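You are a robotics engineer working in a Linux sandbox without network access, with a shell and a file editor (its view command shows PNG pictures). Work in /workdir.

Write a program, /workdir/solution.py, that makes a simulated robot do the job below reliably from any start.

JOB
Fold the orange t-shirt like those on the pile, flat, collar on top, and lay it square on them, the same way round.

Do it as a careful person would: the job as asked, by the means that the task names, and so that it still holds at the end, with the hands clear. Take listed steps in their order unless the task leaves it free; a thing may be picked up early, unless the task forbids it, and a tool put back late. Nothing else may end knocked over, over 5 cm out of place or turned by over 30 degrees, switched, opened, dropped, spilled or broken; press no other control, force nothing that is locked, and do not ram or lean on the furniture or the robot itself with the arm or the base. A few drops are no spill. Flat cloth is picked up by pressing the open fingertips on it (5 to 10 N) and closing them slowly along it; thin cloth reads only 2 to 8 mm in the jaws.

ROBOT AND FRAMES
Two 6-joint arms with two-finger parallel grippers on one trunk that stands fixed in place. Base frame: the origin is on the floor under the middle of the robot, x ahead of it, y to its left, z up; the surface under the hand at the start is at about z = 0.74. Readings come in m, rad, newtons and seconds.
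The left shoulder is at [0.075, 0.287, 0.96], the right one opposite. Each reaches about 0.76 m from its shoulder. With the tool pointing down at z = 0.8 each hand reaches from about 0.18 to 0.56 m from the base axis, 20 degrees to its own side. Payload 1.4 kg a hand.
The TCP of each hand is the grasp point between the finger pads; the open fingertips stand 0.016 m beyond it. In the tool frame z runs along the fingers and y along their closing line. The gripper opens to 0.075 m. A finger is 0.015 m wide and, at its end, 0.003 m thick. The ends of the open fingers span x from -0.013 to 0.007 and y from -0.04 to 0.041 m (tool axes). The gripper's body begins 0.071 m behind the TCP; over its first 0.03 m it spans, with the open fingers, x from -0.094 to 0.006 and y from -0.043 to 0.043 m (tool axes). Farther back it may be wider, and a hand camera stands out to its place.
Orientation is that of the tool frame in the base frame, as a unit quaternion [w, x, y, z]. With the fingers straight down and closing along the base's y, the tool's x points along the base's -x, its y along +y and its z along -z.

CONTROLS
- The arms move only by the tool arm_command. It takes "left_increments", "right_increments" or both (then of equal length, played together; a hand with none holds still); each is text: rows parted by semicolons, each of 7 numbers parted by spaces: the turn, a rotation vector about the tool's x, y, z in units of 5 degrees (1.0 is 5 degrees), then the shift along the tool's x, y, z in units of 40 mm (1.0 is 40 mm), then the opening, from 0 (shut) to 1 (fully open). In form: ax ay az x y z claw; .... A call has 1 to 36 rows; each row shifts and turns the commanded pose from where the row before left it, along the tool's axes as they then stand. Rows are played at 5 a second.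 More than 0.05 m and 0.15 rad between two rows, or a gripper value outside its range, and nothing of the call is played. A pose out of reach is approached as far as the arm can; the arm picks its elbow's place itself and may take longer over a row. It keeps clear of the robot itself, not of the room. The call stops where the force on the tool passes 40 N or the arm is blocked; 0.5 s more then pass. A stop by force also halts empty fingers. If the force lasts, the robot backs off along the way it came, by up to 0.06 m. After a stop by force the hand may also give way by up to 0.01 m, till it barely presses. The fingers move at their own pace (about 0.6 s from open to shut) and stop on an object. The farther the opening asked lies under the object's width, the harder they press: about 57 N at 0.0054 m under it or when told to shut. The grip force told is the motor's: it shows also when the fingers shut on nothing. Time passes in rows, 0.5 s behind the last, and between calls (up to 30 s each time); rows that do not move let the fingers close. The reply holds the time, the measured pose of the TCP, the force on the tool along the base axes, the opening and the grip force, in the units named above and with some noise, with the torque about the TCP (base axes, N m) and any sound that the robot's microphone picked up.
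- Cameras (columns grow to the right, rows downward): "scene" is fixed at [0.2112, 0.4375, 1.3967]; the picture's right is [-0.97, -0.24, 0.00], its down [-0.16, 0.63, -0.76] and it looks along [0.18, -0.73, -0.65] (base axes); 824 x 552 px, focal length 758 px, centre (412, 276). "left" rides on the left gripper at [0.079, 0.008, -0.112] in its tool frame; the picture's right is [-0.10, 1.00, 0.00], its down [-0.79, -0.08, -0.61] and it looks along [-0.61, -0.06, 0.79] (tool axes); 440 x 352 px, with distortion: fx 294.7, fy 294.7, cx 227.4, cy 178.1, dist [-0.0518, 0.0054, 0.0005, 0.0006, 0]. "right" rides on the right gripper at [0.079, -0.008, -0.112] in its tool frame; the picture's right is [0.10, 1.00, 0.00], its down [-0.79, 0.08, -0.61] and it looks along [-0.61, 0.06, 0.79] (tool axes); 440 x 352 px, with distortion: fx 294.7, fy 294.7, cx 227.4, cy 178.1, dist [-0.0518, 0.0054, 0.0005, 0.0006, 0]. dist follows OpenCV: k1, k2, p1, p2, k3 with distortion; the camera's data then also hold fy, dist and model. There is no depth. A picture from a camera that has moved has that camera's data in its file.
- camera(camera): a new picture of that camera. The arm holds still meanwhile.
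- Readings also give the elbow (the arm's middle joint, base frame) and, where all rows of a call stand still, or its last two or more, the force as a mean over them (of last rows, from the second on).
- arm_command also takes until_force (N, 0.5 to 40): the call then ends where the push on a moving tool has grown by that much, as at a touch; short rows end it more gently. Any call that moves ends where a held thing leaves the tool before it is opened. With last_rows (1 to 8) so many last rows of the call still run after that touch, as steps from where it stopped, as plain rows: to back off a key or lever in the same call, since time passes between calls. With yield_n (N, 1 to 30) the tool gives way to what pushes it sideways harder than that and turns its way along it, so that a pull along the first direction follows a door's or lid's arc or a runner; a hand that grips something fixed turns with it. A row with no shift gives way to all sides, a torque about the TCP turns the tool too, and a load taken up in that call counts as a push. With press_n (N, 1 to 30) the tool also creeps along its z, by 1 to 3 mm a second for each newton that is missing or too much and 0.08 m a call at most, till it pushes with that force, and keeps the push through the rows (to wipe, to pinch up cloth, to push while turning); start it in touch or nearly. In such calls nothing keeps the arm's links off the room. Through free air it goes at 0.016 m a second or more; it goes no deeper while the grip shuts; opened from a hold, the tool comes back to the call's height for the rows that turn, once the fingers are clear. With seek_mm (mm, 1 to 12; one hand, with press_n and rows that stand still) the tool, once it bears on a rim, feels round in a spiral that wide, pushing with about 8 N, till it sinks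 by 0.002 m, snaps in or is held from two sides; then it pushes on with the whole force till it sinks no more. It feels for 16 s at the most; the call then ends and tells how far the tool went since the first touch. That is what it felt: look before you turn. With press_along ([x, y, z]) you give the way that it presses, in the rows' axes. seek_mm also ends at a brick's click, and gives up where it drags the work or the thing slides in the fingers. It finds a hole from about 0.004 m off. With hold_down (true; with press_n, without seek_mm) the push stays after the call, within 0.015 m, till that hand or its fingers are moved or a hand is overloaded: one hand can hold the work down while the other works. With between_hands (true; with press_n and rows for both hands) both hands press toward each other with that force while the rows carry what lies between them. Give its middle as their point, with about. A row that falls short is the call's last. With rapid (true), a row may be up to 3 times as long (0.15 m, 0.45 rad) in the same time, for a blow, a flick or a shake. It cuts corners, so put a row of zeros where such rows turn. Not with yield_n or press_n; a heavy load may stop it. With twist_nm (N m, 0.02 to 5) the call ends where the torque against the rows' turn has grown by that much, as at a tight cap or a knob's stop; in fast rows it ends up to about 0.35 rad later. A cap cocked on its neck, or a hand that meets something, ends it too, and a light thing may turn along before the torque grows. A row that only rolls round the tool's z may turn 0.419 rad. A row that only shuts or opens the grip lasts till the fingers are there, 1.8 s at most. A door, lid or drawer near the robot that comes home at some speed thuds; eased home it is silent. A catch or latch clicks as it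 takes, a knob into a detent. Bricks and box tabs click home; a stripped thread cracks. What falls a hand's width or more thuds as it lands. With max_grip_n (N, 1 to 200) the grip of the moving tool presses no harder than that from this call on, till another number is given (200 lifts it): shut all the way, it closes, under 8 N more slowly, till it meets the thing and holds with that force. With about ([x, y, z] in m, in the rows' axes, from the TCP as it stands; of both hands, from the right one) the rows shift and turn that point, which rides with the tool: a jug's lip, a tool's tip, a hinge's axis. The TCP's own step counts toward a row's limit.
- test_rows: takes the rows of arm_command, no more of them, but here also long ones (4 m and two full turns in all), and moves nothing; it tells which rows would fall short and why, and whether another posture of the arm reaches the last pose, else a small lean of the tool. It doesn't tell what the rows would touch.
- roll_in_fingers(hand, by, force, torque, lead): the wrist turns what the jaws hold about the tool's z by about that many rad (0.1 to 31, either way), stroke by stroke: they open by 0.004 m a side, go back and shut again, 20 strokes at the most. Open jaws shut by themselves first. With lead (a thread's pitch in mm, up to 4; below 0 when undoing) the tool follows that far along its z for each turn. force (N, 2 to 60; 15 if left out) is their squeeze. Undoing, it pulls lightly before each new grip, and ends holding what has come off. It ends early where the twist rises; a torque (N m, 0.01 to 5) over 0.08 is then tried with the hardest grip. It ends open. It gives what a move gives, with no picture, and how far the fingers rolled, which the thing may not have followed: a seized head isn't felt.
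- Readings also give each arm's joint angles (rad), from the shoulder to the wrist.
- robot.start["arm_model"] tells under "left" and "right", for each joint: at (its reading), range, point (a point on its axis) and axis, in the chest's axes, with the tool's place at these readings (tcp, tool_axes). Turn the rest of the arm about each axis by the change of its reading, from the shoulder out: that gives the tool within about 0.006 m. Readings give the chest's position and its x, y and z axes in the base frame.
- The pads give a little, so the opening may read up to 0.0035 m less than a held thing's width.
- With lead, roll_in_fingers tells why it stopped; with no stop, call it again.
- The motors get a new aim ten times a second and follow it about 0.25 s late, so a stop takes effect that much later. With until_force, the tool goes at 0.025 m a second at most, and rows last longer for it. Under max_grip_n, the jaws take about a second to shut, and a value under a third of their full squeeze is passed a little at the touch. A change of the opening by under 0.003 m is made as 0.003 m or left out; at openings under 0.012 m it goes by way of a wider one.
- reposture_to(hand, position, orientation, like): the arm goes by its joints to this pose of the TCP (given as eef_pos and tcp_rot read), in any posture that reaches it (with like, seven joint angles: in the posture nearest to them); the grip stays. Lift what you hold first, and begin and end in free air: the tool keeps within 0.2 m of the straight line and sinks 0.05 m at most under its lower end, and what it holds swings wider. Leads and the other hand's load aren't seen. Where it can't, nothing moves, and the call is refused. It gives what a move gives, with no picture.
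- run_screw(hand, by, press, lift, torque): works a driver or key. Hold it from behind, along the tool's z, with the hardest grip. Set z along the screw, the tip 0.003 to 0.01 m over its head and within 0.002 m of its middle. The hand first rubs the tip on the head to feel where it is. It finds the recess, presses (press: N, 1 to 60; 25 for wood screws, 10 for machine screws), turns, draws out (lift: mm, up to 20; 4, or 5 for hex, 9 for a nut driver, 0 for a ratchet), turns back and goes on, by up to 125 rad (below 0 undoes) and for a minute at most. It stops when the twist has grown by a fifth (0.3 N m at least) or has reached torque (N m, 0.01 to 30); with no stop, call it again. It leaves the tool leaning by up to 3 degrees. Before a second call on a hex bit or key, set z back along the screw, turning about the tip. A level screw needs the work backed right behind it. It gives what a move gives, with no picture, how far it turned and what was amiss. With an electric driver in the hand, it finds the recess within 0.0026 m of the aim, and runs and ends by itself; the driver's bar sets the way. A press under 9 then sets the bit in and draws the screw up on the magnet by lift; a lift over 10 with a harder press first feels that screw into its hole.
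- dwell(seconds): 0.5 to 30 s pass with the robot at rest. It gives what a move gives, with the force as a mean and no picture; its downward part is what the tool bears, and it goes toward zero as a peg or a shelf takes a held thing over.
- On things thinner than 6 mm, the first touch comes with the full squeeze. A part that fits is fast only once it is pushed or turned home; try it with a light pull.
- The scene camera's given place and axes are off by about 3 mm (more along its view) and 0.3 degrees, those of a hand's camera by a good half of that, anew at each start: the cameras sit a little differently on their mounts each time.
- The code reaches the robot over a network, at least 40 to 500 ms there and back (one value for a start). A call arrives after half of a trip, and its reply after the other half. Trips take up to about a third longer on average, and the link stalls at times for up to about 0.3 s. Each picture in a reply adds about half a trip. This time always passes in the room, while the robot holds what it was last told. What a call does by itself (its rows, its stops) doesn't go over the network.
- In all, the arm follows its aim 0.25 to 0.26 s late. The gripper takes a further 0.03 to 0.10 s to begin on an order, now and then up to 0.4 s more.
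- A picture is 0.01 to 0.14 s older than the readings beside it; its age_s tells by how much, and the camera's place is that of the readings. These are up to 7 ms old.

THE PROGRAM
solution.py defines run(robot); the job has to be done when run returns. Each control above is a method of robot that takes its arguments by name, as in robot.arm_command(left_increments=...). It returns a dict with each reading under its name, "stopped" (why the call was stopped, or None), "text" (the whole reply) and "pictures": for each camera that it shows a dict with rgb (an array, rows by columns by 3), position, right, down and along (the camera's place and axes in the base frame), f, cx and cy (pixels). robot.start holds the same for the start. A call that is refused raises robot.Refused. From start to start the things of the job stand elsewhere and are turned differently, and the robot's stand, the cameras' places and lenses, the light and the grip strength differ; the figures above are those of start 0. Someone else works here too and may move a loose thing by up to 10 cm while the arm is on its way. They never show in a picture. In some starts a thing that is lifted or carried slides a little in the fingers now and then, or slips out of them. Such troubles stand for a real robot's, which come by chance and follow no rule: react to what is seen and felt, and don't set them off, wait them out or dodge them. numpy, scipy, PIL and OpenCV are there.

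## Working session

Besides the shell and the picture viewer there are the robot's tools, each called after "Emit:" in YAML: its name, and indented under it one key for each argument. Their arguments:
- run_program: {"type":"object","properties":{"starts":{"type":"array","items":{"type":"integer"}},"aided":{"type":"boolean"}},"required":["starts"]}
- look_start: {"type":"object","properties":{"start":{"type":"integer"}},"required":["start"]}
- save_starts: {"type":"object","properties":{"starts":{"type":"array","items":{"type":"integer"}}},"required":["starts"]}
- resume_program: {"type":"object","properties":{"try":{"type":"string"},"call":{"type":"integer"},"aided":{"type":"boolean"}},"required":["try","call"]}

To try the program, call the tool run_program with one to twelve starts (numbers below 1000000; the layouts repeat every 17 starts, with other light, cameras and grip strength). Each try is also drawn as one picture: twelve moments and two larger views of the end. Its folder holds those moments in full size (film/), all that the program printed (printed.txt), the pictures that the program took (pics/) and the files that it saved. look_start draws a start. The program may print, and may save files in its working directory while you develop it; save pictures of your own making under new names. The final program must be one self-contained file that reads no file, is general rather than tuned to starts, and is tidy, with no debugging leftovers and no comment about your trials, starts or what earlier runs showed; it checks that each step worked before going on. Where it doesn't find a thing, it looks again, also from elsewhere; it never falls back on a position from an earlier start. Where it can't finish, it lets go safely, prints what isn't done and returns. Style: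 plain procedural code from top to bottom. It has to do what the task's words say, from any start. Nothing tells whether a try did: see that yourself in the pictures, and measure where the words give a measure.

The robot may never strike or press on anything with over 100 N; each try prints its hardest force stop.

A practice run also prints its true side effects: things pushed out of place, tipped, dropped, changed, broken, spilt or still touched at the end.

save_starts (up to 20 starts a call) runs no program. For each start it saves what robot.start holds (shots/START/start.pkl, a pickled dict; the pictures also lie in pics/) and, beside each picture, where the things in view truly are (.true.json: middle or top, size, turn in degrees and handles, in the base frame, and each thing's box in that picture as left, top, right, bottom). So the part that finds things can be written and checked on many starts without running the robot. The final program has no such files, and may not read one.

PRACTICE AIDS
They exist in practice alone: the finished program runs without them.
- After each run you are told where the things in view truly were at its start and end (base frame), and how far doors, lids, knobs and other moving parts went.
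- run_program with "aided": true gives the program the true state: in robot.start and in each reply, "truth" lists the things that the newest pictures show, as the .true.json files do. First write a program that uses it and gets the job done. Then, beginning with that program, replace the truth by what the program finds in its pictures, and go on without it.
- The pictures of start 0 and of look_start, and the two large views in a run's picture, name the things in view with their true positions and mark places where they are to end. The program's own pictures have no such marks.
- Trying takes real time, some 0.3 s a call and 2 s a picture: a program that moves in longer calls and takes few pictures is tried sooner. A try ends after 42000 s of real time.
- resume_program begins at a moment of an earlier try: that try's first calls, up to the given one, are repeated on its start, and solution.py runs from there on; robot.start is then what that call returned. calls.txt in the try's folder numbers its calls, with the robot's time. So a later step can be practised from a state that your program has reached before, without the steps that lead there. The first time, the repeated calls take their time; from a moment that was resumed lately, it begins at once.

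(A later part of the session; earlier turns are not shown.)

```bash
cd /workdir/dev; cat src/b_see.py; cat src/c_cloth.py
```

```text
# ---------------------------------------------------------------- seeing

# Half the outline of a t-shirt that lies flat: along it from the hem, and across from its middle.
HALF_SHIRT = [(0, 0.1825), (0.296, 0.1825), (0.279, 0.22), (0.378, 0.281), (0.387, 0.275), (0.455, 0.153),
              (0.487, 0.07), (0.499, 0.057), (0.487, 0.03), (0.484, 0)]
SHIRT = np.array([(a, -b) for a, b in HALF_SHIRT] + HALF_SHIRT[-2::-1])[::-1]
CLOTH = TABLE + 0.003
GRID = np.stack(np.meshgrid(np.arange(0, 1.001, 0.01), np.arange(-0.8, 0.801, 0.01), indexing="ij"), -1)


def orthonormal(matrix):
    u, _, v = np.linalg.svd(matrix)
    return u @ v


def project(view, points, pose):
    local = (points - pose[0]) @ pose[1]
    depth = np.maximum(local[..., 2], 1e-3)
    x, y = local[..., 0] / depth, local[..., 1] / depth
    k1, k2, p1, p2, k3 = view["dist"]
    r = np.minimum(x * x + y * y, 2.5)
    radial = 1 + k1 * r + k2 * r ** 2 + k3 * r ** 3
    x, y = x * radial + 2 * p1 * x * y + p2 * (r + 2 * x * x), y * radial + p1 * (r + 2 * y * y) + 2 * p2 * x * y
    return np.stack([x, y], -1) * view["lens"].diagonal()[:2] + view["lens"][:2, 2]


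def rays(view, pixels):
    flat = cv2.undistortPoints(pixels.astype(float).reshape(-1, 1, 2), view["lens"], view["dist"]).reshape(-1, 2)
    return np.c_[flat, np.ones(len(flat))]


def on_plane(directions, pose, height):
    """Where rays of a camera meet a level plane, and how far off that is."""
    directions = directions @ pose[1].T
    distance = (height - pose[0][2]) / np.minimum(directions[:, 2], -0.05)
    return (pose[0] + distance[:, None] * directions)[:, :2], distance


def make_view(name, picture):
    """A picture with its lens, its camera's place as read, and the pixels that the own gripper or the stand hides."""
    axes = orthonormal(np.array([picture["right"], picture["down"], picture["along"]]).T)
    view = {"name": name, "rgb": picture["rgb"], "pose": (np.array(picture["position"]), axes),
            "lens": np.array([[picture["f"], 0, picture["cx"]], [0, picture.get("fy", picture["f"]), picture["cy"]],
                              [0, 0, 1.0]]),
            "dist": np.array(picture.get("dist", np.zeros(5)), float)}
    hidden = np.zeros(view["rgb"].shape[:2], np.uint8)
    if name in HANDS:
        position, axes = view["hand"] = read_pose(name)
        half = gap_of(name) / 2
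        parts = [[[0.008, s * (half - 0.001), 0.018], [0.008, s * (half + 0.004), 0.018],
                  [-0.013, s * (half - 0.001), 0.018], [0.008, s * (half + 0.029), -0.066],
                  [0.008, s * (half - 0.001), -0.07], [-0.06, s * (half - 0.001), -0.06]] for s in (-1, 1)]
        parts.append([[x, y, z] for x in (0.008, -0.094) for y in (-0.062, 0.062) for z in (-0.064, -0.09)])
        for part in parts:
            corners = project(view, position + np.array(part) @ axes.T, view["pose"])
            cv2.fillConvexPoly(hidden, cv2.convexHull(corners.astype(np.int32)), 1)
        hidden = cv2.dilate(hidden, np.ones((13, 13), np.uint8))
    hidden[:3], hidden[-3:], hidden[:, :3], hidden[:, -3:] = 1, 1, 1, 1
    pixels = np.indices(hidden.shape)[::-1, ::4, ::4]
    stand = on_plane(rays(view, pixels.reshape(2, -1).T), camera_pose(view), STAND_TOP)[0][:, 0] < STAND_FRONT + 0.004
    stand = cv2.resize(stand.reshape(pixels.shape[1:]).astype(np.uint8), hidden.shape[::-1])
    view["hidden"] = (hidden | stand) > 0
    return view


def take_view(name):
    return make_view(name, state["robot"].camera(camera=name)["pictures"][name])


def camera_pose(view, offsets=None, error=np.zeros(6)):
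    """The camera's true place and axes; error turns and shifts it further, about the TCP for a hand."""
    position, axes = view["pose"]
    pivot, rotation, shift = position, turn(error[:3]), error[3:]
    if "hand" in view:
        pivot = view["hand"][0]
        place, tool_axes = shifted(view["name"], *view["hand"], (offsets or state["offsets"])[view["name"]])
        rotation, shift = rotation @ tool_axes @ view["hand"][1].T, shift + place - pivot
    return pivot + shift + rotation @ (position - pivot), rotation @ axes


def balanced(rgb):
    """Red, green and blue of a picture, scaled so that its grey parts are neutral."""
    smooth = cv2.GaussianBlur(rgb, (0, 0), 0.9) + 4.0
    sample = smooth[::4, ::4].reshape(-1, 3)
    sample = np.vstack([sample / sample[:, 1:2], np.ones(3)])
    grey = sample[(np.abs(np.log(sample[:, 0])) < 0.24) & (np.abs(np.log(sample[:, 0] / sample[:, 2])) < 0.45)]
    return np.moveaxis(smooth / np.median(grey, 0), -1, 0)


def orange(rgb):
    red, green, blue_ = balanced(rgb)
    return (red > 1.24 * green) & (red > 1.36 * blue_)


def blue(rgb):
    red, _, blue_ = balanced(rgb)
    return (blue_ > 1.32 * red) & (blue_ > 35)


def pixels_of(view, points):
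    """The rows and columns at which a view has these points, and whether it shows them."""
    pose = camera_pose(view)
    pixels = np.clip(project(view, points, pose), 0, np.array(view["hidden"].shape[::-1]) - 1).astype(int)
    where = pixels[..., 1], pixels[..., 0]
    return where, ~view["hidden"][where] & (unit(points - pose[0]) @ pose[1][:, 2] > 0.6)


def votes_for(views, colour, height):
    """For each centimetre of the table: 1 where the views show the colour, -1 where they do not, 0 where none sees."""
    points = np.concatenate([GRID, np.full((*GRID.shape[:2], 1), height)], -1)
    found, seen = np.zeros(GRID.shape[:2]), np.zeros(GRID.shape[:2])
    for view in views:
        where, shown = pixels_of(view, points)
        found, seen = found + (shown & colour(view["rgb"])[where]), seen + shown
    return (2 * found - seen) / np.maximum(seen, 1)


def search(votes, outline, yaws):
    """The frame, with one of these yaws, at which the outline gathers most votes, and their area in square metres."""
    best = []
    for yaw in np.radians(yaws):
        stamp = np.zeros((121, 121))
        corners = placed(outline, np.array([60, 60, yaw, 100]))
        cv2.fillPoly(stamp, [np.round(corners[:, ::-1]).astype(np.int32)], 1)
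        score = cv2.filter2D(votes, -1, stamp, borderType=cv2.BORDER_CONSTANT)
        at = np.unravel_index(score.argmax(), score.shape)
        best.append((score[at] * 1e-4, *GRID[at], yaw))
    area, *frame = max(best)
    return np.r_[frame, 1], area


def edges_of(view, mask, every=4):
    """Rays to points on the mask's outline that nothing hides, and rays to a step farther along it."""
    mask = cv2.morphologyEx(mask.astype(np.uint8), cv2.MORPH_OPEN, np.ones((3, 3), np.uint8))
    lines = [c[:, 0] for c in cv2.findContours(mask, cv2.RETR_EXTERNAL, cv2.CHAIN_APPROX_NONE)[0]
             if cv2.contourArea(c) > 150]
    if not lines:
        return np.zeros((0, 3)), np.zeros((0, 3))
    pixels = np.vstack(lines)
    along = unit(np.vstack([np.roll(line, -4, 0) - np.roll(line, 4, 0) for line in lines]))
    chosen = np.flatnonzero(~view["hidden"][pixels[:, 1], pixels[:, 0]])[::every]
    if not len(chosen):
        return np.zeros((0, 3)), np.zeros((0, 3))
    return rays(view, pixels[chosen] + 0.5), rays(view, pixels[chosen] + 0.5 + along[chosen])


def placed(outline, frame):
    """An outline's points on the table for a frame (x, y, yaw in rad, scale)."""
    c, s = np.cos(frame[2]), np.sin(frame[2])
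    return frame[:2] + frame[3] * np.asarray(outline) @ np.array([[c, s], [-s, c]])


def nearest_sides(points, along, outline):
    """For edge points, the nearest side of the outline that runs their way, and the distance to it."""
    sides = np.roll(outline, -1, 0) - outline
    offsets = points[:, None] - outline
    share = np.clip((offsets * sides).sum(-1) / (sides * sides).sum(-1), 0, 1)
    distance = np.linalg.norm(offsets - share[..., None] * sides, axis=-1) + 0.2 * (along @ unit(sides).T > -0.75)
    return distance.argmin(1), distance.min(1)


def fit_edges(edge_sets, model, spread, height=CLOTH, reach=0.04):
    """Fit parameters, with these prior spreads about zero, so that the edges lie on an outline.

    model(x) gives the cameras' poses and the outline. Returns x and each edge point's distance from the outline.
    """
    x = np.zeros(len(spread))
    for tolerance in np.r_[np.geomspace(reach, 0.002, 8), 0.002, 0.002]:
        poses, outline = model(x)
        matches = []
        for (first, second), pose in zip(edge_sets, poses):
            points, distance = on_plane(first, pose, height)
            side, miss = nearest_sides(points, unit(on_plane(second, pose, height)[0] - points), outline)
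            matches.append((side, miss, 1 / (1 + (miss / tolerance) ** 2) / (0.003 + 0.012 * distance)))

        def residuals(values):
            poses, outline = model(values)
            normals = unit(np.roll(outline, -1, 0) - outline) @ np.array([[0, -1], [1, 0]])
            parts = [((on_plane(edges[0], pose, height)[0] - outline[side]) * normals[side]).sum(1) * weight
                     for edges, pose, (side, _, weight) in zip(edge_sets, poses, matches)]
            return np.concatenate(parts + [values / spread])

        now = residuals(x)
        slopes = np.stack([(residuals(x + 1e-5 * e) - now) / 1e-5 for e in np.eye(len(x))], 1)
        x = x - np.linalg.lstsq(slopes, now, rcond=None)[0]
    return x, [miss for _, miss, _ in matches]


def look_pose(hand, target, top=1.25):
    """A pose from which the hand's camera looks down on target from as high and as straight as it can."""
    mount = orthonormal(np.array([[-0.1 * SIDE[hand], 1, 0], [-0.79, -0.08 * SIDE[hand], -0.61],
                                  [-0.61, -0.06 * SIDE[hand], 0.79]]).T)
    yaw, height, back, aside = (a.ravel() for a in np.meshgrid(
        np.radians(np.arange(-150, 151, 15)), np.arange(top, 0.99, -0.03), np.arange(-0.1, 0.21, 0.05),
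        np.arange(-0.18, 0.19, 0.06)))
    ahead = np.c_[np.cos(yaw), np.sin(yaw), 0 * yaw]
    camera = np.r_[target[:2], 0] + height[:, None] * UP - back[:, None] * ahead + aside[:, None] * np.cross(UP, ahead)
    along = unit(np.r_[target[:2], TABLE] + 0.16 * (height - TABLE)[:, None] * ahead - camera)
    down = unit(ahead - along * (ahead * along).sum(1, keepdims=True))
    axes = np.stack([np.cross(down, along), down, along], -1) @ mount.T
    places = camera - axes @ np.array([0.079, 0.008 * SIDE[hand], -0.112])
    angles = joints(hand, places, axes)[0]
    good = (strains(hand, places, axes, OPEN)[0] < -0.004).all(1) & (np.abs(angles[:, 3:]) < [1.42, 1.4, 1.93]).all(1)
    good &= (places[:, 0] > 0.2) & (places[:, 2] > 0.88)
    if not good.any():
        raise Trouble(f"the {hand} hand cannot look at {np.round(target, 2)}")
    best = np.where(good, height - 2 * (back ** 2 + aside ** 2) - 0.011 * np.abs(yaw), -9).argmax()
    return places[best], axes[best], OPEN


def look_at(hand, target, top=1.25):
    travel({hand: look_pose(hand, target, top)})
    return take_view(hand)


def look_with_both(target):
    """A picture from high above with each hand's camera."""
    views = []
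    for hand in HANDS:
        park([OTHER[hand]])
        views.append(look_at(hand, target))
    park()
    return views


def share_on(misses, tolerance=0.006):
    return float(np.mean(np.r_[np.concatenate(misses), 1] < tolerance))


def calibrate(views, frame):
    """Refine the flat shirt's frame, and learn from it how far the joints stand off their readings."""
    edge_sets = [edges_of(view, orange(view["rgb"]), 5) for view in views]
    spread = [0.05, 0.05, 0.2, 0.01] + 2 * [0.01, 0.007, 0.012, 0.04, 0.04, 0.05]
    for view in views:
        spread += [0.006] * 3 + [0.002 if "hand" in view else 0.003] * 3

    def offsets_of(x):
        return {"left": SAG + x[4:10], "right": SAG + x[10:16]}

    def model(x):
        poses = [camera_pose(view, offsets_of(x), error) for view, error in zip(views, x[16:].reshape(-1, 6))]
        return poses, placed(SHIRT, frame + x[:4])

    x, misses = fit_edges(edge_sets, model, np.array(spread))
    return frame + x[:4], offsets_of(x), misses


def flat_outline(shape):
    return SHIRT


def strip_outline(shape):
    """The shirt with its sides folded in: shape holds changes of its half widths and of its ends."""
    sides = [[(end, s * (0.107 + widths[0])), (0.24, s * (0.107 + widths[1])), (0.474 + shape[8], s * (0.107 + widths[2]))]
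             for s, widths, end in ((1, shape[:3], shape[6]), (-1, shape[3:6], shape[7]))]
    neck = [(along + shape[8], across) for along, across in HALF_SHIRT[6:]]
    return np.array(sides[0] + neck + [(a, -b) for a, b in neck[-2::-1]] + sides[1][::-1])


def half_outline(shape):
    """The shirt with its left side folded in."""
    return np.vstack([strip_outline(shape)[:3], SHIRT[6:]])


def folded_outline(shape):
    """A folded shirt about its middle, the collar ahead: shape holds changes of length, width and taper."""
    length, width, taper = 0.117 + shape[0] / 2, 0.104 + shape[1] / 2, shape[2] / 2
    half = [(-length, width - taper), (0, width), (length, width)]
    return np.array(half + [(a, -b) for a, b in half[::-1]])


# For each form of the shirt: its outline, the spreads of its shape values and the height of its edges.
FORMS = {"flat": (flat_outline, [], CLOTH),
         "half": (half_outline, [0.015] * 6 + [0.005, 0.005, 0.004], TABLE + 0.005),
         "strip": (strip_outline, [0.015] * 6 + [0.01] * 3, TABLE + 0.006),
         "folded": (folded_outline, [0.02, 0.02, 0.01], TABLE + 0.012)}


def fit_form(views, form, frame, colour=orange, raised=0.0):
    """Refine a form's frame and shape from the colour's edges in the views."""
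    outline_of, spread, height = FORMS[form]
    edge_sets = [edges_of(view, colour(view["rgb"]), 4) for view in views]
    first = 3 + len(spread)
    spread = [0.03, 0.03, 0.15] + spread + ([0.005] * 3 + [0.002] * 3) * len(views)

    def model(x):
        poses = [camera_pose(view, error=error) for view, error in zip(views, x[first:].reshape(-1, 6))]
        return poses, placed(outline_of(x[3:first]), frame + np.r_[x[:3], 0])

    x, misses = fit_edges(edge_sets, model, np.array(spread), height + raised, 0.03)
    found = {"form": form, "frame": frame + np.r_[x[:3], 0], "outline": outline_of(x[3:first]), "match": share_on(misses)}
    (note if colour is orange else log)("fit", form, found["frame"][:2], round(np.degrees(found["frame"][2]), 1), x[3:first].round(3), round(found["match"], 2))  #D
    return found


def search_form(votes, form, yaws):
    outline_of, spread, _ = FORMS[form]
    return search(votes, outline_of(np.zeros(len(spread))), yaws)

# ---------------------------------------------------------------- handling cloth

def plan_pinches(wishes, gap, weights=(1, 8, 0.7)):
    """Pinches of edges for (spot, inward heading) wishes: one finger stands on spot, the other one closes toward it."""
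    goals = {}
    for hand, (spot, inward) in wishes.items():
        easy = 0.6 * bearing(spot - shoulder(hand)[:2])
        axes = tool(easy + (inward - easy) % 180 - 90)
        goals[hand] = [(np.r_[spot, TABLE + height] - heading(inward) * opening / 2, axes, opening)
                       for height, opening in ((0.04, gap), (-0.005, gap), (-0.005, 0.0))]
    grasps = {}
    for hand, poses in plan(goals, dict.fromkeys(goals, weights), 20).items():
        spot, inward = wishes[hand]
        axes = poses[1][1]
        across = unit(axes[:, 1] * [1, 1, 0]) * np.sign(axes[:, 1] @ heading(inward))
        grasps[hand] = {"spot": np.array(spot), "axes": axes, "across": across, "gap": gap}
        log("   pinch", hand, np.round(spot, 3), "change", round(bearing(across) - inward), "lean", np.degrees(axes[2, 1]).round(), "tilt", np.degrees(np.arcsin(axes[2, 0])).round())  #D
    return grasps


def pinch_pose(grasp, height, gap=None):
    gap = grasp["gap"] if gap is None else gap
    tip = np.r_[grasp["spot"], height] - grasp["across"] * gap / 2
    return tcp_for(tip, grasp["axes"], gap), grasp["axes"], gap


def goal_over(grasp, height):
    return tip_of(pinch_pose(grasp, TABLE + height)), grasp["axes"], grasp["gap"]


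def poses_for(goals, weights=None):
    return {hand: path[0] for hand, path in plan({hand: [goal] for hand, goal in goals.items()}, weights).items()}


def hover(grasp, height=0.026):
    return [pinch_pose(grasp, TABLE + height)] * 2


def make_up_lag(hand):
    state["push"][hand] = state["command"][hand][0] - read_pose(hand)[0]


def settle(hand, shirt, spread=0.02):
    """Close over an edge of the shirt, see by how much the hand is off the place where it is thought to be."""
    view = take_view(hand)
    edges, height = edges_of(view, orange(view["rgb"]), 3), FORMS[shirt["form"]][2]
    near = np.linalg.norm(on_plane(edges[0], camera_pose(view), height)[0] - true_pose(hand)[0][:2], axis=1) < 0.11
    edges, outline = (edges[0][near], edges[1][near]), placed(shirt["outline"], shirt["frame"])
    error, misses = fit_edges([edges], lambda x: ([camera_pose(view, error=x)], outline),
                              np.array([0.008] * 3 + [spread, spread, 0.0005]), height, 0.025)
    note("settle", hand, (error[3:5] * 1000).round(), round(share_on(misses), 2), len(misses[0]))  #D
    if len(misses[0]) < 25 or share_on(misses) < 0.4 or np.linalg.norm(error[3:]) > 0.028:
        raise Trouble(f"the shirt's edge is not under the {hand} hand")
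    state["local"][hand] = error[3:]


def pinch(grasps, press=0.005):
    """From hovering, press the open fingertips on the table, and shut them with the inner one staying where it is."""
    feeling = dict(grasps)
    for hand in grasps:
        make_up_lag(hand)
    move({hand: [pinch_pose(grasp, TABLE + z) for z in (0.012, 0.003, -0.004)] for hand, grasp in feeling.items()})
    for depth in (0.004, 0.009, 0.014, 0.019):
        for hand in list(feeling):
            height = tip_of(true_pose(hand))[2] - TABLE
            log("   touch", hand, round(height * 1000, 1), depth)  #D
            if height + depth > 0.004:
                state["local"][hand][2] += 0.001 - height
                state["push"][hand][2] = np.clip(state["push"][hand][2], -0.004, 0)
                del feeling[hand]
        if not feeling:
            break
        move({hand: [pinch_pose(grasp, TABLE - depth - 0.005)] for hand, grasp in feeling.items()})
    move({hand: [pinch_pose(grasp, TABLE - press, gap) for gap in np.r_[np.linspace(grasp["gap"], 0, 8), 0]]
          for hand, grasp in grasps.items()})
    for hand in grasps:
        state["push"][hand] = np.zeros(3)
    check_hold(grasps)


def check_hold(hands):
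    for hand in hands:
        if gap_of(hand) < 0.0007:
            raise Trouble(f"the {hand} hand has no hold of the shirt")


def brush_off(tip, axes, onward):
    """Goals that let go at tip and stroke the pinched bit of cloth flat on the way out."""
    return [(tip + onward * far + UP * high, axes, 0.014)
            for far, high in ((0, 0), (0, 0), (0.015, 0.002), (0.03, 0.005), (0.036, 0.03), (0.036, 0.07))]


def let_go():
    """Open the hands where they are, raise those that are low, and take them aside."""
    for hand in HANDS:
        position, axes, gap = aim_of(hand)
        if position[2] < 0.9:
            gap = max(gap, 0.03)
            move({hand: [(position, axes, gap)] * 2})
            move(plan({hand: [(tip_of((position, axes, gap)) + high * UP, axes, gap) for high in (0.03, 0.07)]}))
    park()
```

```bash
cd /workdir/dev; cat old/src_031/d_job.py
```

```text
# ---------------------------------------------------------------- finding the shirt and the pile

WORK = np.array([0.45, -0.03])
PILE_TOP = TABLE + 0.041
HEM_RANGE = 0.16, 0.225


def survey(scene):
    """Find the flat shirt from high and low with both hands' cameras, and set the arms' readings right by it."""
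    views = []
    for hand in HANDS:
        park([OTHER[hand]])
        views.append(look_at(hand, WORK))
        travel({hand: (np.array([0.27, 0.07 * SIDE[hand], 0.96]), tool(0), OPEN)})
        views.append(take_view(hand))
    park()
    frame, _ = search(votes_for(views, orange, CLOTH), SHIRT, np.arange(-180, 180, 4))
    frame, offsets, misses = calibrate(views + [scene], frame)
    note("survey", frame, [round(share_on([miss]), 2) for miss in misses])  #D
    if min(share_on([miss]) for miss in misses[:-1]) < 0.5:
        raise Trouble("the orange t-shirt is not found lying flat")
    state["offsets"] = offsets
    return {"form": "flat", "frame": frame, "outline": SHIRT}


def find_pile(first=(0.43, 0.4)):
    """The frame and the outline of the pile's top shirt, which has its print toward the fold."""
    for target in np.array([first, (0.33, 0.48), (0.52, 0.32), (0.45, 0.1)]):
        view = look_at("left", target)
        frame, area = search_form(votes_for([view], blue, PILE_TOP), "folded", np.arange(-90, 90, 4))
        if area > 0.02:
            break
    else:
        raise Trouble("the pile is not found")
    if np.linalg.norm(frame[:2] - target) > 0.025:
        target, view = frame[:2], look_at("left", frame[:2])
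    fits = [fit_form([view], "folded", frame + [0, 0, quarters * np.pi / 2, 0], blue, 0.021) for quarters in range(4)]
    spot = np.mgrid[-0.07:-0.035:0.005, -0.015:0.016:0.005].reshape(2, -1).T
    mask = blue(view["rgb"])

    def print_share(fit):
        where, shown = pixels_of(view, np.c_[placed(spot, fit["frame"]), np.full(len(spot), PILE_TOP)])
        return np.mean(shown & ~mask[where])

    pile = max(fits, key=print_share)
    pile["frame"][2] = wrapped(pile["frame"][2])
    note("pile", pile["frame"], np.array([print_share(fit) for fit in fits]))  #D
    if pile["match"] < 0.5 or print_share(pile) < 0.4:
        raise Trouble("the way round of the pile's shirts is not seen")
    return pile | {"seen at": target}


def see_unfolded(frame):
    """Tell how far the shirt, last seen at frame, has been folded, and where it lies."""
    views = look_with_both(WORK)
    votes = votes_for(views, orange, CLOTH)
    found = {form: search_form(votes, form, np.degrees(frame[2]) + np.arange(-24, 25, 3)) for form in FORMS}
    note("forms", np.array([area for _, area in found.values()]))  #D
    form = max(found, key=lambda name: found[name][1])
    shirt = fit_form(views, form, np.r_[found[form][0][:3], frame[3]])
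    if shirt["match"] < 0.45:
        raise Trouble("the shirt is out of shape")
    if form == "folded":
        shirt["frame"][2] += np.pi
    return shirt


def see_folded(target, yaw, pile):
    """Find the folded shirt, turned by about yaw, on the table or on the pile."""
    for _ in range(3):
        view = look_at("left", target)
        frame, area = search_form(votes_for([view], orange, TABLE + 0.03), "folded", np.degrees(yaw) + np.arange(-39, 40, 3))
        if area > 0.02 and np.linalg.norm(frame[:2] - target) < 0.1:
            on_pile = np.linalg.norm(frame[:2] - pile["frame"][:2]) < 0.12
            return fit_form([view], "folded", frame, orange, (PILE_TOP - TABLE) * on_pile) | {"on pile": on_pile}
        target = frame[:2] if area > 0.005 else WORK + [0, 0.15]
    raise Trouble("the folded shirt is not found")


# ---------------------------------------------------------------- folding

def fold_side(shirt, side, goal, half_width):
    """Take a side by hem corner and cuff, draw the shirt to the goal frame, and lay that side over."""
    far, near = HANDS[::side]
    frame, yaw = shirt["frame"], np.degrees(goal[2])
    held = {near: (0.014, 0.162), far: (0.376, 0.256)}
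    grasps = {}
    for hand, (along, across) in held.items():
        grasps |= plan_pinches({hand: (placed([along, side * across], frame), np.degrees(frame[2]) - 90 * side)}, 0.042)

    def arc(hand, share, at=goal, taut=0.0):
        along, across = held[hand]
        radius, angle = across - half_width - 0.0025, np.pi * share
        landing = 0.012 if hand == near else 0.014 + 0.006 * (side < 0)
        height = TABLE + 0.008 + (landing - 0.008) * share + (0.9 if hand == near else 0.8) * radius * np.sin(angle)
        axes = grasps[hand]["axes"] if hand == far else tool(yaw, 22, yaw + 90 * side)
        return np.r_[placed([along, side * (across - radius * (1 - np.cos(angle) - taut))], at), height], axes, 0.0

    fixed = (20, 20, 20)
    waiting = np.r_[placed([0.33, 0], frame)[0], 0.4 * side, 0.86], tool(0, 25), 0.042
    past_stand = np.maximum(goal_over(grasps[near], 0.04)[0], [0.215, -1, 0]), tool(yaw, -28), 0.042
    ready = poses_for({near: (past_stand[0] + 0.04 * UP, *past_stand[1:])}) | poses_for({far: waiting})
    travel(ready)
    move(plan({near: [past_stand] * 2}))
    settle(near, shirt)
    move({near: hover(grasps[near])})
    pinch({near: grasps[near]})
    aside = poses_for({near: arc(near, 0.08, frame), far: goal_over(grasps[far], 0.026)}, {far: fixed})[near]
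    above = poses_for({far: goal_over(grasps[far], 0.07)})[far]
    move({near: [pinch_pose(grasps[near], TABLE + 0.01, 0.0), aside], far: [ready[far]] * 2 + [above] + hover(grasps[far])})
    settle(far, shirt)
    pinch({far: grasps[far]})
    if np.any(goal != frame):
        move(plan({hand: [arc(hand, 0.1, frame)] + [arc(hand, 0.2, frame + f * (goal - frame), 0.08 * f)
                                                    for f in np.linspace(0, 1, 6)] for hand in held}), 0.03)
        check_hold(HANDS)
        show()  #D
        shares = np.linspace(0.3, 1, 7)
    else:
        shares = np.linspace(0, 1, 9)[1:]
    move(plan({hand: [arc(hand, share) for share in shares] for hand in held}), 0.035)
    for hand in held:
        make_up_lag(hand)
    move(plan({hand: brush_off(*arc(hand, 1)[:2], heading(yaw - 90 * side)) for hand in held}))


def work_frame(frame):
    """Where the flat shirt is drawn to, as far as a pull on its left side can: straight ahead and near."""
    if frame[1] + 0.3 * frame[2] > -0.02:
        return frame
    nearest = placed(SHIRT[[0, -1]], frame)[:, 0].min()
    sideways = -frame[1]
    along = np.clip(max(0.225, nearest - 0.012) - frame[0], -0.6 * max(sideways, 0), 0.2 * max(sideways, 0))
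    return np.array([frame[0] + along, 0, 0, frame[3]])


def fold_in_half(shirt):
    """Take the shoulders and roll the upper half low over the lower one, so that the sleeves stay inside."""
    frame, yaw = shirt["frame"], np.degrees(shirt["frame"][2])
    held = {hand: shirt["outline"][corner] - [0.022, 0.022 * SIDE[hand]] for hand, corner in zip(HANDS, (2, -3))}
    grasps = plan_pinches({hand: (placed(held[hand], frame), yaw + 180 + 45 * SIDE[hand]) for hand in HANDS}, 0.055, (2, 8, 0.5))
    start, end = held["left"][0], 0.046
    way = [(start - 0.002, 0.02, 0), (start - 0.015, 0.05, 0.05), (start - 0.05, 0.075, 0.2), (start - 0.1, 0.085, 0.4),
           (start - 0.155, 0.085, 0.6), (start - 0.21, 0.085, 0.8), (start - 0.26, 0.085, 0.9),
           (end + 0.1, 0.075, 1), (end + 0.05, 0.06, 1), (end + 0.015, 0.04, 1), (end, 0.02, 1)]

    def goal(hand, along, height, turned):
        across = held[hand][1] + 0.004 * SIDE[hand] * min(1, 3 * turned)
        axes = tool(yaw - SIDE[hand] * (45 + 90 * turned), 40 - 25 * turned)
        return np.r_[placed([along, across], frame), TABLE + height], axes, 0.0

    travel(poses_for({hand: goal_over(grasps[hand], 0.07) for hand in HANDS}))
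    move({hand: hover(grasps[hand], 0.032) for hand in HANDS})
    for hand in HANDS:
        settle(hand, shirt, 0.012)
    pinch(grasps, 0.009)
    move({hand: [pinch_pose(grasps[hand], TABLE, 0.0)] for hand in HANDS})
    move(plan({hand: [goal(hand, *point) for point in way] for hand in HANDS}), 0.035)
    for hand in HANDS:
        make_up_lag(hand)
    move(plan({hand: brush_off(*goal(hand, *way[-1])[:2], heading(yaw + 180 - 45 * SIDE[hand])) for hand in HANDS}))


# ---------------------------------------------------------------- moving the folded shirt

def slide(way, surface):
    """Press the left hand's open fingertips on cloth, and lead them through (x, y, turn in rad) points."""
    way = np.array(way)
    swings = np.radians([bearing(point[:2] - shoulder("left")[:2]) for point in way])
    rolls = way[:, 2] - swings
    yaws = np.degrees(way[:, 2] - (rolls.max() + rolls.min()) / 2)

    def goal(k, height):
        return np.r_[way[k, :2], surface + height], tool(yaws[k]), OPEN

    upright = {"left": (8, 4, 1)}
    travel(poses_for({"left": goal(0, 0.11)}))
    move(plan({"left": [goal(0, 0.06)] * 2}, upright))
    make_up_lag("left")
    move(plan({"left": [goal(0, height) for height in (0.04, 0.02, 0.008, 0.002)]}, upright))
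    move(plan({"left": [goal(k, 0.002) for k in range(1, len(way))]}, upright), 0.025)
    move(plan({"left": [goal(-1, height) for height in (0.05, 0.11)]}, upright))


def slide_strip(frame):
    """Slide the shirt lengthwise by its leading part, till both its hem and its shoulders are within reach."""
    far = np.clip(frame[0], HEM_RANGE[0] + 0.02, HEM_RANGE[1] - 0.011) - frame[0]
    start = placed([0.3 if far > 0 else 0.14, 0], frame)
    shift = (far + 0.008 * np.sign(far)) * heading(np.degrees(frame[2]))[:2]
    slide([np.r_[start + share * shift, 0] for share in (0, 0.5, 1)], TABLE - 0.002)


def slide_folded(frame, goal):
    """Slide and turn the folded shirt on the table; a large turn is made where the table has room for it."""
    angle = wrapped(goal[2] - frame[2]) * 1.05
    points = [np.r_[frame[:2], 0], np.r_[goal[:2], angle]]
    if abs(angle) > np.pi / 4:
        points.insert(1, np.array([0.42, 0.02, angle]))
    way = [points[0]]
        count = int(max(np.linalg.norm(b[:2] - a[:2]) / 0.025, abs(b[2] - a[2]) / 0.14)) + 1
        way += list(np.linspace(a, b, count + 1)[1:])
    slide(way, TABLE)


def draw_on_pile(shirt, pile):
    """Pinch the middle of the edge that faces the pile, lift it and draw the shirt up on to the pile."""
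    frame, yaw = shirt["frame"], np.degrees(pile["frame"][2])
    spot = placed([-0.005, shirt["outline"][1, 1] - 0.042], frame)
    grasp = plan_pinches({"left": (spot, np.degrees(frame[2]) - 90)}, 0.07)["left"]

    def goal(across, height, gap=0.0):
        return np.r_[placed([-0.005, across], pile["frame"]), PILE_TOP + height], tool(yaw), gap

    travel(poses_for({"left": goal_over(grasp, 0.11)}))
    move({"left": hover(grasp, 0.05)})
    pinch({"left": grasp})
    way = [(-0.19, 0.004), (-0.165, 0.029), (-0.135, 0.044), (-0.1, 0.049), (-0.06, 0.059), (-0.02, 0.069), (0.06, 0.074)]
    move({"left": [pinch_pose(grasp, TABLE + 0.015, 0.0)] + plan({"left": [goal(*point) for point in way]})["left"]}, 0.03)
    check_hold(["left"])
    show()  #D
    move(plan({"left": [goal(0.076, 0.049), goal(0.088, 0.019), goal(0.088, 0.019)]}), 0.03)
    move(plan({"left": [goal(0.109, height, 0.045) for height in (0.019, 0.024, 0.05, 0.1)]}), 0.03)


def nudge(frame, goal):
    """Slide the shirt on the pile."""
    shift = goal[:2] - frame[:2]
    shift = shift + 0.012 * unit(shift) * (np.linalg.norm(shift) > 0.008)
    slide([np.r_[frame[:2] + share * shift, share * 1.2 * wrapped(goal[2] - frame[2])] for share in (0, 0.33, 0.67, 1)],
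          PILE_TOP + 0.003)


# ---------------------------------------------------------------- the job

def offset_from(frame, goal):
    """How far a frame lies off a goal: along it, across it, and in degrees."""
    along, across = placed(frame[:2] - goal[:2], np.array([0, 0, -goal[2], 1]))
    return np.array([along, across, np.degrees(wrapped(frame[2] - goal[2]))])


def attempt(step, *arguments):
    """Do a step; if it fails, let go, so that the next look tells what is left to do."""
    try:
        step(*arguments)
    except Trouble as trouble:
        print(f"Trying again: {trouble}.")
        let_go()


def fold(shirt, half_width):
    for _ in range(9):
        state["shirt"] = shirt  #D
        frame = shirt["frame"]
        if shirt["form"] == "flat":
            attempt(fold_side, shirt, 1, work_frame(frame), half_width)
        elif shirt["form"] == "half":
            attempt(fold_side, shirt, -1, frame, half_width)
        elif not HEM_RANGE[0] < frame[0] < HEM_RANGE[1]:
            attempt(slide_strip, frame)
        else:
            attempt(fold_in_half, shirt)
        shirt = see_unfolded(frame)
        show()  #D
        if shirt["form"] == "folded":
            return shirt
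    raise Trouble("the shirt is not folded")


def beside(pile, table_edge):
    """The frame next to the pile from which the shirt is drawn on to it."""
    frame = np.r_[placed([0, -0.255], pile["frame"]), pile["frame"][2:]]
    overhang = table_edge - placed(pile["outline"], frame)[:, 0].min()
    return frame + [max(0.0, overhang - 0.03), 0, 0, 0]


def lay_on_pile(shirt, pile, table_edge):
    shirt["on pile"] = False
    for _ in range(9):
        state["shirt"], state["pile"] = shirt, pile  #D
        goal = pile["frame"] if shirt["on pile"] else beside(pile, table_edge)
        off = np.abs(offset_from(shirt["frame"], goal))
        note("off", shirt["on pile"], offset_from(shirt["frame"], goal))  #D
        target = pile["seen at"]
        if shirt["on pile"]:
            if (off < [0.011, 0.011, 4]).all():
                return
            attempt(nudge, shirt["frame"], goal)
        elif (off > [0.02, 0.022, 6]).any():
            attempt(slide_folded, shirt["frame"], goal)
            target = goal[:2]
        else:
            before, pile = pile, find_pile(target)
            if np.linalg.norm(pile["frame"][:2] - before["frame"][:2]) > 0.012:
                continue
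            attempt(draw_on_pile, shirt, pile)
            target = pile["seen at"]
        shirt = see_folded(target, goal[2], pile)
        show()  #D
    raise Trouble("the shirt does not lie square on the pile")


def job():
    shirt = survey(make_view("scene", state["robot"].start["pictures"]["scene"]))
    table_edge = placed(SHIRT[[0, -1]], shirt["frame"])[:, 0].min() - 0.035
    pile = find_pile()
    half_width = np.clip(pile["outline"][1, 1] + 0.005, 0.1, 0.112)
    park()
    state.update(pile=pile, half_width=half_width, table_edge=table_edge)  #D
    lay_on_pile(fold(shirt, half_width), pile, table_edge)
    park()
```

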